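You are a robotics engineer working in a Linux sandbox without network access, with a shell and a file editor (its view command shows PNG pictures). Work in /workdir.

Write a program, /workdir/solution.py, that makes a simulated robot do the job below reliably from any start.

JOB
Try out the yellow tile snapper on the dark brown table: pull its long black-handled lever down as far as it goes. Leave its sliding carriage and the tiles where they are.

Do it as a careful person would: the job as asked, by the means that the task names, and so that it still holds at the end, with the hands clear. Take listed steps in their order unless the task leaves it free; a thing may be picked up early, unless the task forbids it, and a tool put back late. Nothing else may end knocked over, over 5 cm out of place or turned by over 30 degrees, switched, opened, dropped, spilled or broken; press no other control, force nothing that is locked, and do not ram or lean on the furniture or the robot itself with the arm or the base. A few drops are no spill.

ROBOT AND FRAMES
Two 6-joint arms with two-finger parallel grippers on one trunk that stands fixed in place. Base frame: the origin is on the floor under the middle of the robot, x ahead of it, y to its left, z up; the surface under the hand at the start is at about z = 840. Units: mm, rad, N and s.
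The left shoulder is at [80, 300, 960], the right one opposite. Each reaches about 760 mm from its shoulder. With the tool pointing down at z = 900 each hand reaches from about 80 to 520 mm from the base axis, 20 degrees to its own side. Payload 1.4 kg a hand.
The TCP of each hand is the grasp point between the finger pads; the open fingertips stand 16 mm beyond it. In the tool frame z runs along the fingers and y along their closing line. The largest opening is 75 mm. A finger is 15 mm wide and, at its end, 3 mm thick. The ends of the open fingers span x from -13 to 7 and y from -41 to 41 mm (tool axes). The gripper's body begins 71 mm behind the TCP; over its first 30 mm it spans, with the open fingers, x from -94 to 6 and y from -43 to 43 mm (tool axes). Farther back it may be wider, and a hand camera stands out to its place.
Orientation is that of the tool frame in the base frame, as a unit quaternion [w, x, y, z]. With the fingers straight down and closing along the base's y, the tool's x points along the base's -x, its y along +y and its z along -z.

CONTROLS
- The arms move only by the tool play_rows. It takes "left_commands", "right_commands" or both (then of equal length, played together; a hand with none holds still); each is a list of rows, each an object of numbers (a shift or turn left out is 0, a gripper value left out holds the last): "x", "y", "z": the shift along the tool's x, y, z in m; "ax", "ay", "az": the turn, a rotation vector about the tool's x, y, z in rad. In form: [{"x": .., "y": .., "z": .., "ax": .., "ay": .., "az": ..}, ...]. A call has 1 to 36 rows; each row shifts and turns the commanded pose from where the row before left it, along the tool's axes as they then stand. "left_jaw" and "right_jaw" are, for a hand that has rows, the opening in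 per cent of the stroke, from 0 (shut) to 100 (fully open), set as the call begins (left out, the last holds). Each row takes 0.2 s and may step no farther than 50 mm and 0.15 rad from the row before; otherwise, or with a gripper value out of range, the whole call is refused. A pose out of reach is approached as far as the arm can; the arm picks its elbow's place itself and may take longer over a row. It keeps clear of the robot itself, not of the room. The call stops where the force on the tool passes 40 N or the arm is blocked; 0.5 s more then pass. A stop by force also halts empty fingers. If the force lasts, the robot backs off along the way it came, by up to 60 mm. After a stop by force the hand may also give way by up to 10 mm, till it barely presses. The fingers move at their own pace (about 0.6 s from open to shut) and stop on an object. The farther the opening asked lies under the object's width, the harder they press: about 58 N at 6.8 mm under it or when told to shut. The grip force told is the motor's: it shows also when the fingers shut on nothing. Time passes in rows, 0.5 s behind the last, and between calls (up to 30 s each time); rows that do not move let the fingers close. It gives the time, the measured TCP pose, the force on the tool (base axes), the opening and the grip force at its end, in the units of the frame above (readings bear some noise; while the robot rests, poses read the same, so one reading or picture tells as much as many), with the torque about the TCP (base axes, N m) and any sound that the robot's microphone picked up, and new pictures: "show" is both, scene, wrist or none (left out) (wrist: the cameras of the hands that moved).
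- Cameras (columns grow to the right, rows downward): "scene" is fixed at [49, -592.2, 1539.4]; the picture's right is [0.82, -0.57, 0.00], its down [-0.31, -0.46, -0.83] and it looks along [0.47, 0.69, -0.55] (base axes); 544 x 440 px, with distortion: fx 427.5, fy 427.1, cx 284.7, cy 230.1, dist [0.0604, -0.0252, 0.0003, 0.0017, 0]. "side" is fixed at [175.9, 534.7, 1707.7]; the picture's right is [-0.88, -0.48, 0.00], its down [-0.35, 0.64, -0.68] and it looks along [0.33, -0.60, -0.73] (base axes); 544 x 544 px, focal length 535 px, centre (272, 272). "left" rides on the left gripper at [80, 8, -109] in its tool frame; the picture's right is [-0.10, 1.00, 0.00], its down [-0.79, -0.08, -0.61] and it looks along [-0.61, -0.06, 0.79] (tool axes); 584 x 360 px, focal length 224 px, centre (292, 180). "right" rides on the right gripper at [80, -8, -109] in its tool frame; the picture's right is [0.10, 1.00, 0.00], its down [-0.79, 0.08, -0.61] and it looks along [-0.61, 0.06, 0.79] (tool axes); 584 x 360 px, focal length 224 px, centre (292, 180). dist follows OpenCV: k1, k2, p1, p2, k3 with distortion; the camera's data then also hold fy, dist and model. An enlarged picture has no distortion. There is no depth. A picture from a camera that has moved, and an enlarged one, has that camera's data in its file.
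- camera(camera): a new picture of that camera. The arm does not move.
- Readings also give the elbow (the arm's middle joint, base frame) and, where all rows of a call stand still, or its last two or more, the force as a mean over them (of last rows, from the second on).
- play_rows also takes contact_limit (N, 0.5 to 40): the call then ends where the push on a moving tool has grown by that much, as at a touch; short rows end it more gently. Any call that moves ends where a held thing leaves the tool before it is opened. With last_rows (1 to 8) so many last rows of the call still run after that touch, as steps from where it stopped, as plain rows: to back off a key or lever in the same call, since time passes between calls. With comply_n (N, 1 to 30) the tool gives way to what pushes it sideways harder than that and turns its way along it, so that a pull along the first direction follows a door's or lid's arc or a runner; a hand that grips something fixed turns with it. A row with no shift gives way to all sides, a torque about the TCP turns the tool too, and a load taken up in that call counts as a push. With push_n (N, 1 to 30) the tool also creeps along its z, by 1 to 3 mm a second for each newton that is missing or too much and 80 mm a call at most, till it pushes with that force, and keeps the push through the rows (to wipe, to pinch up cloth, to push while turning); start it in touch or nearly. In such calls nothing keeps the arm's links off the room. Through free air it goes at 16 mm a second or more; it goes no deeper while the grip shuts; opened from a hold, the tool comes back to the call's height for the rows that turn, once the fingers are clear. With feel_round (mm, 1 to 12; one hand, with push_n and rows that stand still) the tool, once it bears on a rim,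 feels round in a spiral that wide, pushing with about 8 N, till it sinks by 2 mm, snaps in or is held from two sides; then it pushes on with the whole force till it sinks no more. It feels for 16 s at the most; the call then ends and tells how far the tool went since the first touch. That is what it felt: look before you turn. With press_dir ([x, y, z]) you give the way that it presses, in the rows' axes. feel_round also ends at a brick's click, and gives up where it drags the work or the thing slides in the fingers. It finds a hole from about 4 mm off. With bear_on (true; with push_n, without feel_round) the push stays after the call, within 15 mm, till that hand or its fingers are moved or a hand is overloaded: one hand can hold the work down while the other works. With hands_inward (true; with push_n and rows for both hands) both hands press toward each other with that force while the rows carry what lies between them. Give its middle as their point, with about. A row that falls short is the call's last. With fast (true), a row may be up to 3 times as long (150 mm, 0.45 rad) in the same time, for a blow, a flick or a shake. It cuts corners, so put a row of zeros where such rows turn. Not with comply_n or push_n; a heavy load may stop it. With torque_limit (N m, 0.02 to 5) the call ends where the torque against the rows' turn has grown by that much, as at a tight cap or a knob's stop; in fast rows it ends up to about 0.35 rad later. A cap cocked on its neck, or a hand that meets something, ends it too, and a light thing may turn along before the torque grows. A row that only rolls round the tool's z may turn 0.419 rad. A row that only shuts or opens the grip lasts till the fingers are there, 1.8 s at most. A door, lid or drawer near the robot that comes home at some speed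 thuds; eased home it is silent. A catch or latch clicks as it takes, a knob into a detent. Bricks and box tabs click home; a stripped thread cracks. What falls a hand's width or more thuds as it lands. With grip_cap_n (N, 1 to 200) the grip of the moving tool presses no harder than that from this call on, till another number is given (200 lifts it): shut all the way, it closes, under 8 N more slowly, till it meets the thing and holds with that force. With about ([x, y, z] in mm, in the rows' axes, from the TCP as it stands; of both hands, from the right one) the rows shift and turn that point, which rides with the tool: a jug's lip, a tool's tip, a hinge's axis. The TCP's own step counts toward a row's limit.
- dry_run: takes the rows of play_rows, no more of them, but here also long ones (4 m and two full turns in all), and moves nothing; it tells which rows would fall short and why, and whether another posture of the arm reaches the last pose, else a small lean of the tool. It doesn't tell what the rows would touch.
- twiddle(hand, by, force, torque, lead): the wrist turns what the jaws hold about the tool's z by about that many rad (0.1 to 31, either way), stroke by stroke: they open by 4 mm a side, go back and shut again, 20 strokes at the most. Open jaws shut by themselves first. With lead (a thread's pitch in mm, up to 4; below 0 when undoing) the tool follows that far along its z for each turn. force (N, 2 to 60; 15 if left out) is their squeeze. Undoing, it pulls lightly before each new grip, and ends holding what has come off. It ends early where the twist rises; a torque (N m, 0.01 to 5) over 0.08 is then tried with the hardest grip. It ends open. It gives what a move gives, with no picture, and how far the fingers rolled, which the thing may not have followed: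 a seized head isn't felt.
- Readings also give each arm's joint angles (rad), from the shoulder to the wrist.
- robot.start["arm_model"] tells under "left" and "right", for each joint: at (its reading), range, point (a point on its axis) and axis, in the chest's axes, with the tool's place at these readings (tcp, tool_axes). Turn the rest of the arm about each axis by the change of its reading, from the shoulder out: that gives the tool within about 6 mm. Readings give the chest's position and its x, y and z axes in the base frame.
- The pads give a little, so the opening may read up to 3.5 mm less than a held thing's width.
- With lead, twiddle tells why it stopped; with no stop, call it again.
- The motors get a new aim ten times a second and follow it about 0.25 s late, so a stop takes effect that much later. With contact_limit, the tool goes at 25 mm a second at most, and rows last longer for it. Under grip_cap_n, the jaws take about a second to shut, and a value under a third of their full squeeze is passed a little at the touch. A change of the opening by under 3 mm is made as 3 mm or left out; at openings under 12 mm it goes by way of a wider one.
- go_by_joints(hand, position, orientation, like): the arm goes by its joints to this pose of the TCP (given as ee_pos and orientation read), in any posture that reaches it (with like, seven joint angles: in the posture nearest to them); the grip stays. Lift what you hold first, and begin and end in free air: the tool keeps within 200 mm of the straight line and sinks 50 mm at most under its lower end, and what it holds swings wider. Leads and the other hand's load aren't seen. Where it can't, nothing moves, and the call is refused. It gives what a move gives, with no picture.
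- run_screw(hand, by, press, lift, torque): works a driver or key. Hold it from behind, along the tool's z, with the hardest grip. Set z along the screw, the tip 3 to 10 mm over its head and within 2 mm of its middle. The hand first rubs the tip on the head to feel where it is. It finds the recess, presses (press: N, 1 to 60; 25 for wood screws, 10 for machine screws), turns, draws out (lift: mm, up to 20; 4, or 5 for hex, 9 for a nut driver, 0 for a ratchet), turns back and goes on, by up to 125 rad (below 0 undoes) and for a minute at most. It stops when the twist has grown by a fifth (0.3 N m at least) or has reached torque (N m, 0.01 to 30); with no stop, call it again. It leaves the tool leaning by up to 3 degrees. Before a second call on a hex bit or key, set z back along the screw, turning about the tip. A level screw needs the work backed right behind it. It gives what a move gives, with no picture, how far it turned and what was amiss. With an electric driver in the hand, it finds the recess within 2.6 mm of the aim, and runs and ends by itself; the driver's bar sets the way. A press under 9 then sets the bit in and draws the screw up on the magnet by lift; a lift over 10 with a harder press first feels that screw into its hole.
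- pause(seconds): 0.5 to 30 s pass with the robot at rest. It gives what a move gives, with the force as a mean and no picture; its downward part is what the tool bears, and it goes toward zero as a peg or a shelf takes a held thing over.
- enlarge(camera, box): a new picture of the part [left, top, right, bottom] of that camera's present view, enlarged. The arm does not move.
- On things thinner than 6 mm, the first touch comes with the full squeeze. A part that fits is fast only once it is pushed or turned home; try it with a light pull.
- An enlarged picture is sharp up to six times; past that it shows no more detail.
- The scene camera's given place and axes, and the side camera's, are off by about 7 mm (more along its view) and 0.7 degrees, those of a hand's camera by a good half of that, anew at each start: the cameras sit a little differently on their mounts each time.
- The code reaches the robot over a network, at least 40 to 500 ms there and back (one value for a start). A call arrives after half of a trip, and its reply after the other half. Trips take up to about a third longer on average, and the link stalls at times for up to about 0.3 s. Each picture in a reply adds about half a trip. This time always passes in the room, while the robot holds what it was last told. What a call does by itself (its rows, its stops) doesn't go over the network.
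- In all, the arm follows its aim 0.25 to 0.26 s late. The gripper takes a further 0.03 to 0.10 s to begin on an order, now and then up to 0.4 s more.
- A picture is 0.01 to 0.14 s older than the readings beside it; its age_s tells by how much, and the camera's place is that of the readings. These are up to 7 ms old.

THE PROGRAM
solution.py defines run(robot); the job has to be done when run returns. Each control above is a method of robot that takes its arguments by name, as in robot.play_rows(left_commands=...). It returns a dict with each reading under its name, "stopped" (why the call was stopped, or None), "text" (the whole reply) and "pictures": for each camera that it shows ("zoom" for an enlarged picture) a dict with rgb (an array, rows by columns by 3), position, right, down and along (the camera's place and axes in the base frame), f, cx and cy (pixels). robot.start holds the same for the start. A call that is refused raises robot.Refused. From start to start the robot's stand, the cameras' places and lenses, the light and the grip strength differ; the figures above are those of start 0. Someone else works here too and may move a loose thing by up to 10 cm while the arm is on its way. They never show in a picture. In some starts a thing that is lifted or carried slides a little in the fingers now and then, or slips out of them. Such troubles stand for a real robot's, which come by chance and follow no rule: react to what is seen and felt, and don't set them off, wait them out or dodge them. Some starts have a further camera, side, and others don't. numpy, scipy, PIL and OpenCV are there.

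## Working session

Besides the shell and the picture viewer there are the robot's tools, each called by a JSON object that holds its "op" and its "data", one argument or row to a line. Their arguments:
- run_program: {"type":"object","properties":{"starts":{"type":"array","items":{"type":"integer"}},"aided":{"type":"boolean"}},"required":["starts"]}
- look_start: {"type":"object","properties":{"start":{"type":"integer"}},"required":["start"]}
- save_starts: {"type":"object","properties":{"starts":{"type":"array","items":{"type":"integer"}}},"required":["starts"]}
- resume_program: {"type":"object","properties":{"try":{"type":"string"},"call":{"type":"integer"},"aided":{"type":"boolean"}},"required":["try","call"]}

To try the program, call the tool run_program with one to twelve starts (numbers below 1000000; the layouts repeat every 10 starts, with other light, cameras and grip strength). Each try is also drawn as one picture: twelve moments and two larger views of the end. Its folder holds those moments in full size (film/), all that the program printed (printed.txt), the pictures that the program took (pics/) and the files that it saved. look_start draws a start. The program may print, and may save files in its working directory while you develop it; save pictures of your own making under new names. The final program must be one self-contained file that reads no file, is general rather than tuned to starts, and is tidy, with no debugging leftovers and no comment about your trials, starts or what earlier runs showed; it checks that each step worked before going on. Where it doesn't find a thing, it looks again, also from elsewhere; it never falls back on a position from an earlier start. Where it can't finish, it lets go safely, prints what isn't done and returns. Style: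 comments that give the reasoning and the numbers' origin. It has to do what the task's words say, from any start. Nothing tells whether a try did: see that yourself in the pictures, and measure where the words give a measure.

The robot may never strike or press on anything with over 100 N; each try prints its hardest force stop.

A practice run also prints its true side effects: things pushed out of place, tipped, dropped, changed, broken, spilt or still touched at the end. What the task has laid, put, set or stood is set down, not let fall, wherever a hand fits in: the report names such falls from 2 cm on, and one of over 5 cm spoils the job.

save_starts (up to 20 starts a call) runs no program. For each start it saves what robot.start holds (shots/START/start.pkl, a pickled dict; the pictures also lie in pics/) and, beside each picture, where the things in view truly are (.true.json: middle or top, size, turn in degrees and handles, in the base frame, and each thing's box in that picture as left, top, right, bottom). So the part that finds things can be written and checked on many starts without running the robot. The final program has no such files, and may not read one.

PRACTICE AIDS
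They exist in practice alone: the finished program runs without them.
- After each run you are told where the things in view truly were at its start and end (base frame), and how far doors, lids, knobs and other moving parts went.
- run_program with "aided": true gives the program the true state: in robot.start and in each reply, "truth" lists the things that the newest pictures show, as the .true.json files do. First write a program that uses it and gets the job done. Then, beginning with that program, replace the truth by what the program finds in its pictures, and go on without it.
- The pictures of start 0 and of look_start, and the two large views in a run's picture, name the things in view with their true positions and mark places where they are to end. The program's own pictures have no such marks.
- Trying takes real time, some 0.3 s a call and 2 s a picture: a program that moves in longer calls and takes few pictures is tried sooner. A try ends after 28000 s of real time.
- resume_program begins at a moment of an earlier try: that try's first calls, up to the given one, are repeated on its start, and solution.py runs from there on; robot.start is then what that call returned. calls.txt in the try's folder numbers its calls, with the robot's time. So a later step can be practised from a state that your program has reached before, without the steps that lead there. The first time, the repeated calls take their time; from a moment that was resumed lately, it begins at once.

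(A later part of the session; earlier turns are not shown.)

View /workdir/dev/c.jpg

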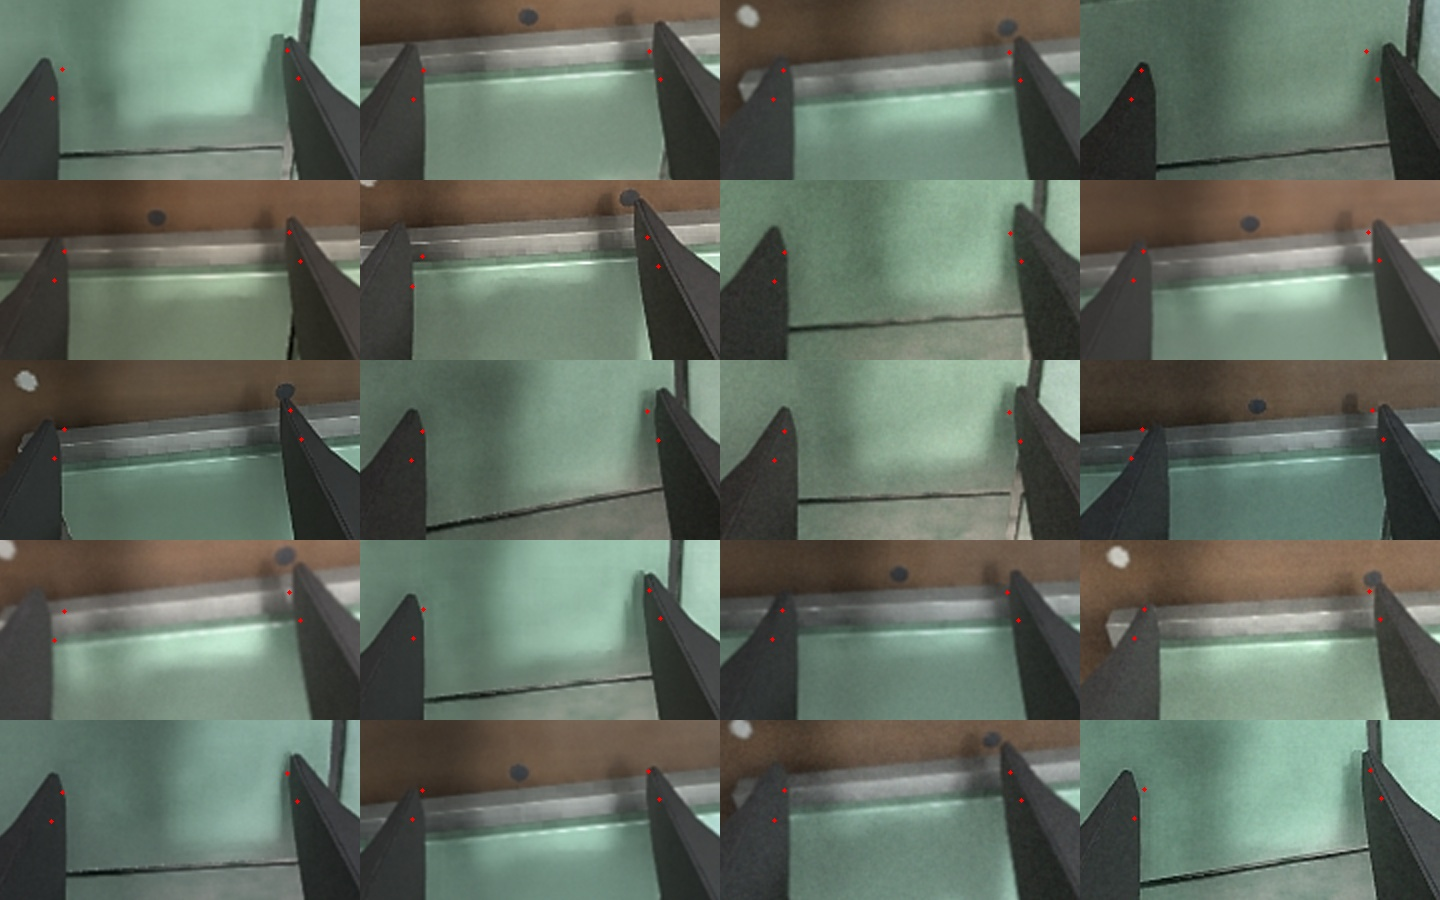

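```bash
cd /workdir; cat > dev/ba.py <<'E'
import json,numpy as np
from scipy.optimize import least_squares
from scipy.spatial.transform import Rotation as Rot
np.set_printoptions(precision=1,suppress=True,linewidth=200)
def cam(n): return json.load(open(f'runs/002_start2/pics/{n}.json'))
names='yc bx by bz mx my1 mz L W rx rz py r0 r1 c0 c1'.split()
x0=[20,70,230,25,85,200,27,250,90,25,95,215,150,230,-10,50]
def pts(v):
    d=dict(zip(names,v));g=lambda x,y,z:np.array([668+x,-80+d['yc']+y,840+z])
    lev=lambda r:np.array([668,-80+r*np.cos(np.pi/6),935+r*.5])
    return dict(bnp=g(-d['bx'],d['by'],d['bz']),bfp=g(d['bx'],d['by'],d['bz']),bnm=g(-d['bx'],-d['by'],d['bz']),bfm=g(d['bx'],-d['by'],d['bz']),
      mnp=g(-d['mx'],d['my1'],d['mz']),mfp=g(d['mx'],d['my1'],d['mz']),
      cnp=g(-d['W'],d['L'],0),cnm=g(-d['W'],-d['L'],0),cfp=g(d['W'],d['L'],0),
      rnp=g(-d['rx'],d['py'],d['rz']),rfp=g(d['rx'],d['py'],d['rz']),rnm=g(-d['rx'],-d['py'],d['rz']),rfm=g(d['rx'],-d['py'],d['rz']),
      h0=lev(d['r0']),h1=lev(d['r1']),piv=lev(0),
      t1=np.array([430,76,848.]),t2=np.array([506,76,848.]),t3=np.array([506,-76,848.]),t4=np.array([506,-246,848.]),t5=np.array([430,-246,848.]),
      bd=np.array([663,235,852.]))
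obs=[('013_zoom',0,dict(bnp=(118,157),bnm=(328,376),bfm=(420,313),t1=(61,253),t2=(107,227))),
('014_zoom',0,dict(bnp=(33,252),mnp=(36,273),rnp=(106,173),rfp=(159,147),h0=(232,151),h1=(180,65))),
('016_zoom',0,dict(bnm=(135,345),bfm=(355,194),cnm=(121,412))),
('017_zoom',1,dict(bnp=(215,474),bfp=(80,416),bnm=(422,210),bfm=(300,172),rnm=(375,158),rfm=(336,146),t1=(411,473),t2=(341,447),t3=(410,352),t4=(477,258),t5=(535,277))),
('018_zoom',1,dict(bfm=(424,96),h1=(155,281),rfm=(480,49))),
('019_zoom',1,dict(bnp=(388,481),bfp=(54,337),mnp=(455,443),mfp=(62,281))),
('009_left',2,dict(bnp=(158/1.2,51/1.2),mnp=(166/1.2,103/1.2),mfp=(284/1.2,82/1.2),h1=(474/1.2,88/1.2),h0=(422/1.2,178/1.2),t3=(100/1.2,294/1.2),cnp=(76/1.2,21/1.2))),
('005_left',3,dict(bnp=(93/1.2,201/1.2),mnp=(114/1.2,235/1.2),h1=(357/1.2,89/1.2),h0=(370/1.2,196/1.2),rnp=(194/1.2,140/1.2),rfp=(238/1.2,106/1.2))),
('002_left',4,dict(bnp=(198/1.2,179/1.2),mnp=(212/1.2,205/1.2),h1=(390/1.2,100/1.2),h0=(394/1.2,175/1.2),rnp=(272/1.2,135/1.2),rfp=(297/1.2,111/1.2),t3=(170/1.2,371/1.2))),
]
def res(v,pr=False):
    P=pts(v[:len(names)]);E=v[len(names):].reshape(-1,6);o=[]
    for n,k,ob in obs:
        c=cam(n);C=np.array([c['right'],c['down'],c['along']])@Rot.from_rotvec(np.radians(E[k,3:])).as_matrix().T
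        for a,uv in ob.items():
            d=C@(P[a]-c['position']-E[k,:3]);e=c['f']*d[:2]/d[2]+[c['cx'],c['cy']]-np.array(uv)-.5
            if pr: print(n,a,e)
            o+=list(e)
    return np.r_[o,(E/np.array([[8,8,8,.7,.7,.7]]*2+[[10,10,10,3,3,3]]*3)).ravel(),(v[:len(names)]-x0)/50]
r=least_squares(res,np.r_[x0,np.zeros(30)],loss='soft_l1');res(r.x,True)
print(dict(zip(names,np.round(r.x,1).tolist())));print(r.x[len(names):].reshape(-1,6))
E
python3 dev/ba.py | paste - - - - 
```

```text
013_zoom bnp [-1.2 -0.2]	013_zoom bnm [ 0.3 -1. ]	013_zoom bfm [-0.8 -0.3]	013_zoom t1 [ 0.3 -2.8]
013_zoom t2 [0.3 0.8]	014_zoom bnp [0.1 0. ]	014_zoom mnp [1.8 3.3]	014_zoom rnp [-0.1 -2.7]
014_zoom rfp [ 1.8 -0. ]	014_zoom h0 [-0.4  0.9]	014_zoom h1 [-3.6 -6.8]	016_zoom bnm [ 0.2 -0.5]
016_zoom bfm [-0.6  0.3]	016_zoom cnm [0.2 5.8]	017_zoom bnp [ 0.8 -0.1]	017_zoom bfp [-0.1 -0.2]
017_zoom bnm [-0.4  0.1]	017_zoom bfm [ 3.4 -0.3]	017_zoom rnm [-0.3  0.1]	017_zoom rfm [-0.6 -0.3]
017_zoom t1 [-1.2  1.8]	017_zoom t2 [0.1 0.1]	017_zoom t3 [-0.8 -1.5]	017_zoom t4 [-2.2 -0.7]
017_zoom t5 [1.2 0.7]	018_zoom bfm [-1.1  0.9]	018_zoom h1 [-1.9  0.1]	018_zoom rfm [ 2.1 -0.1]
019_zoom bnp [1.8 0.3]	019_zoom bfp [-1.1  0.3]	019_zoom mnp [-0.2 -0.1]	019_zoom mfp [ 3.1 -1.4]
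009_left bnp [ 0.2 -1.9]	009_left mnp [-1.7 -2.6]	009_left mfp [10.  -6.4]	009_left h1 [-0.5  4.3]
009_left h0 [-1.4 -0.2]	009_left t3 [88.  96.1]	009_left cnp [0.4 1.3]	005_left bnp [ 0.5 -1.2]
005_left mnp [-0.7  0.4]	005_left h1 [-0.   0.7]	005_left h0 [ 0.8 -2.7]	005_left rnp [-0.3  0.3]
005_left rfp [-0.2  0.3]	002_left bnp [ 0.  -1.6]	002_left mnp [-1.8 -1.7]	002_left h1 [0.2 0.7]
002_left h0 [ 0.7 -0.2]	002_left rnp [-0.8  0.8]	002_left rfp [-0.1  2.3]	002_left t3 [114.2  -0.3]
{'yc': 31.1, 'bx': 80.1, 'by': 224.2, 'bz': 27.7, 'mx': 93.4, 'my1': 197.9, 'mz': 29.9, 'L': 240.1, 'W': 98.1, 'rx': 25.8, 'rz': 95.4, 'py': 209.1, 'r0': 156.3, 'r1': 232.5, 'c0': -10.0, 'c1': 50.0}	[[ -5.1   0.9   2.    0.1  -1.1   0. ]	 [ 11.3  -2.5  -9.3  -0.   -0.3  -0.2]	 [ 17.1   7.1  31.3   1.8   9.3  -2.6]
 [  5.9  -6.1  -3.9   3.8   1.8   0.8]	 [  0.5 -22.8  -7.9   4.9   0.8   3.7]]		
```

```bash
cd /workdir; python3 - <<'E'
import pickle,numpy as np,cv2
s=pickle.load(open('shots/13/start.pkl','rb'));im=s['pictures']['left']['rgb'][:,:,::-1]
im=(255*(im/255.)**0.6).astype(np.uint8)
x0,y0,k=110,130,4
c=cv2.resize(im[y0:360,x0:490],None,fx=k,fy=k,interpolation=cv2.INTER_CUBIC)
for x in range(120,490,20): cv2.line(c,((x-x0)*k,0),((x-x0)*k,8),(0,0,255));cv2.putText(c,str(x),((x-x0)*k-12,20),0,.4,(0,0,255))
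for y in range(140,360,20): cv2.line(c,(0,(y-y0)*k),(8,(y-y0)*k),(0,0,255));cv2.putText(c,str(y),(10,(y-y0)*k+4),0,.4,(0,0,255))
cv2.imwrite('dev/c.jpg',c)
E
```

```text
(no output)
```

View /workdir/dev/c.jpg

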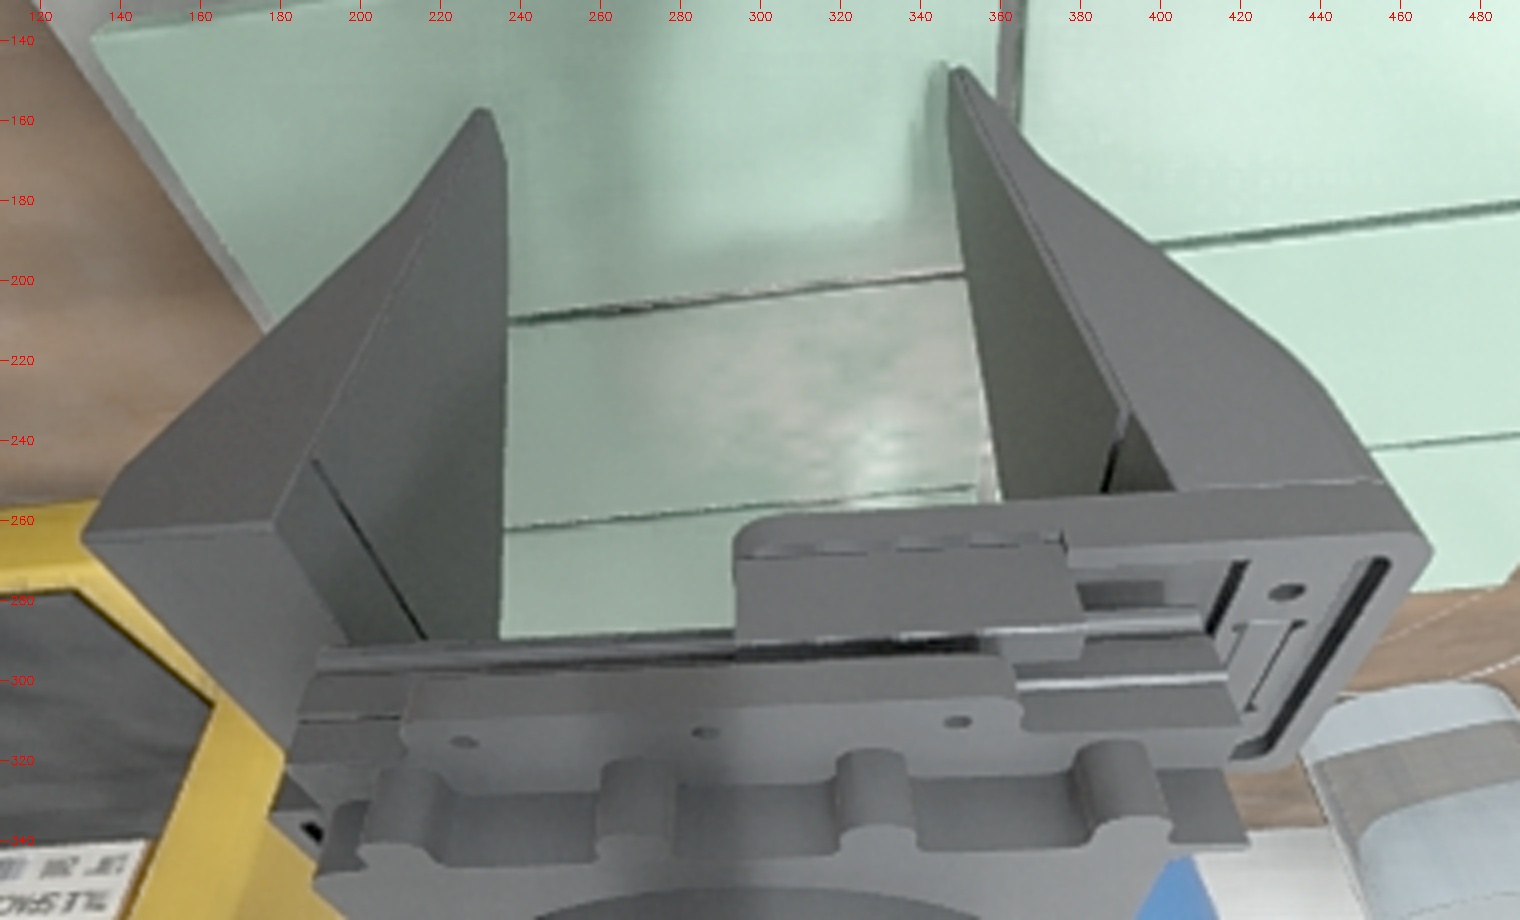

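```bash
cd /workdir; cat > dev/col.py <<'E'
import pickle,json,glob,numpy as np,cv2
np.set_printoptions(precision=2,suppress=True,linewidth=200)
def truth(i):
    for f in glob.glob(f'shots/{i}/pics/*.true.json'):
        for t in json.load(open(f))['things']:
            if t['name']=='snapper lever': return np.array(t['pivot'])
def maps(rgb):
    im=cv2.GaussianBlur(rgb.astype(np.float32),(0,0),0.7)+1
    hi,lo=im.max(2),im.min(2)
    grey=(hi-lo<0.25*hi)&(hi>np.percentile(hi,60))&(hi<250)
    white=np.median(im[grey],0)
    im/=white
    h,s,v=cv2.split(cv2.cvtColor(im,cv2.COLOR_RGB2HSV))
    return h,s,v,white
H=np.zeros((100,70))
rows=[]
for i in range(20):
    s=pickle.load(open(f'shots/{i}/start.pkl','rb'))
    o=[]
    for c,P in s['pictures'].items():
        h,sa,v,w=maps(P['rgb'])
        m=(sa>.6)&(h>36)&(h<60)&(v>.25)
        o.append(f"{c} w{w.round().astype(int)} h{np.percentile(h[m],[10,50,90]).round().astype(int) if m.sum() else 0} s{np.median(sa[m]):.2f}")
        H+=np.histogram2d(sa.ravel(),h.ravel(),bins=(100,70),range=((0,1),(0,70)))[0]
    if i<10: print(i,*o)
im=cv2.applyColorMap((255*np.log1p(H)/np.log1p(H.max())).astype(np.uint8),cv2.COLORMAP_JET)
im=cv2.resize(im,None,fx=10,fy=5,interpolation=cv2.INTER_NEAREST)
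for x in range(0,70,5): cv2.putText(im,str(x),(x*10,495),0,.4,(255,255,255))
for y in range(0,100,10): cv2.putText(im,str(y/100),(0,y*5+4),0,.4,(255,255,255))
cv2.imwrite('dev/c.jpg',im)
E
python3 dev/col.py 2>/dev/null
```

```text
0 scene w[216 217 207] h[39 41 42] s0.67 right w[154 154 146] h[40 42 42] s0.74 left w[167 189 174] h[36 36 37] s0.75 side w[174 186 186] h[39 41 42] s0.70
1 scene w[191 189 181] h[38 41 42] s0.70 right w[180 178 168] h[41 42 43] s0.75 left w[184 187 178] h[38 41 42] s0.73 side w[192 186 174] h[39 41 42] s0.70
2 scene w[183 179 173] h[39 41 42] s0.68 right w[149 148 140] h[40 42 43] s0.72 left w[169 195 178] h[36 36 36] s0.79 side w[166 161 157] h[39 41 42] s0.70
3 scene w[156 157 154] h[39 41 43] s0.68 right w[155 148 142] h[40 42 43] s0.74 left w[130 145 131] h[36 36 37] s0.82 side w[149 154 157] h[39 40 41] s0.70
4 scene w[185 177 169] h[38 40 41] s0.69 right w[159 158 150] h[39 41 42] s0.74 left w[173 171 155] h[38 39 40] s0.74 side w[171 167 159] h[39 41 42] s0.71
5 scene w[158 155 150] h[39 41 42] s0.71 right w[172 169 162] h[40 42 43] s0.70 left w[178 184 172] h[37 38 39] s0.74 side w[143 144 149] h[40 41 42] s0.67
6 scene w[203 199 189] h[39 40 42] s0.67 right w[139 143 137] h[40 42 43] s0.76 left w[159 181 159] h[36 36 36] s0.77 side w[195 195 181] h[40 41 42] s0.69
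7 scene w[160 165 168] h[39 41 42] s0.67 right w[164 162 147] h[40 41 42] s0.72 left w[190 187 175] h[40 42 42] s0.73 side w[164 163 159] h[39 40 41] s0.70
8 scene w[162 158 153] h[38 40 41] s0.69 right w[131 133 129] h[40 42 43] s0.73 left w[137 147 141] h[38 40 41] s0.72 side w[158 167 167] h[40 41 42] s0.70
9 scene w[166 163 160] h[39 41 42] s0.70 right w[151 148 144] h[39 41 42] s0.76 left w[148 171 153] h0 snan side w[153 155 155] h[38 40 41] s0.68
```

View /workdir/dev/c.jpg

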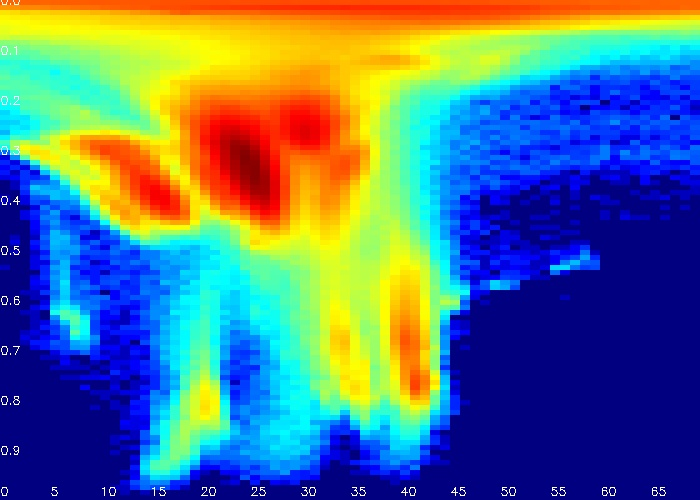

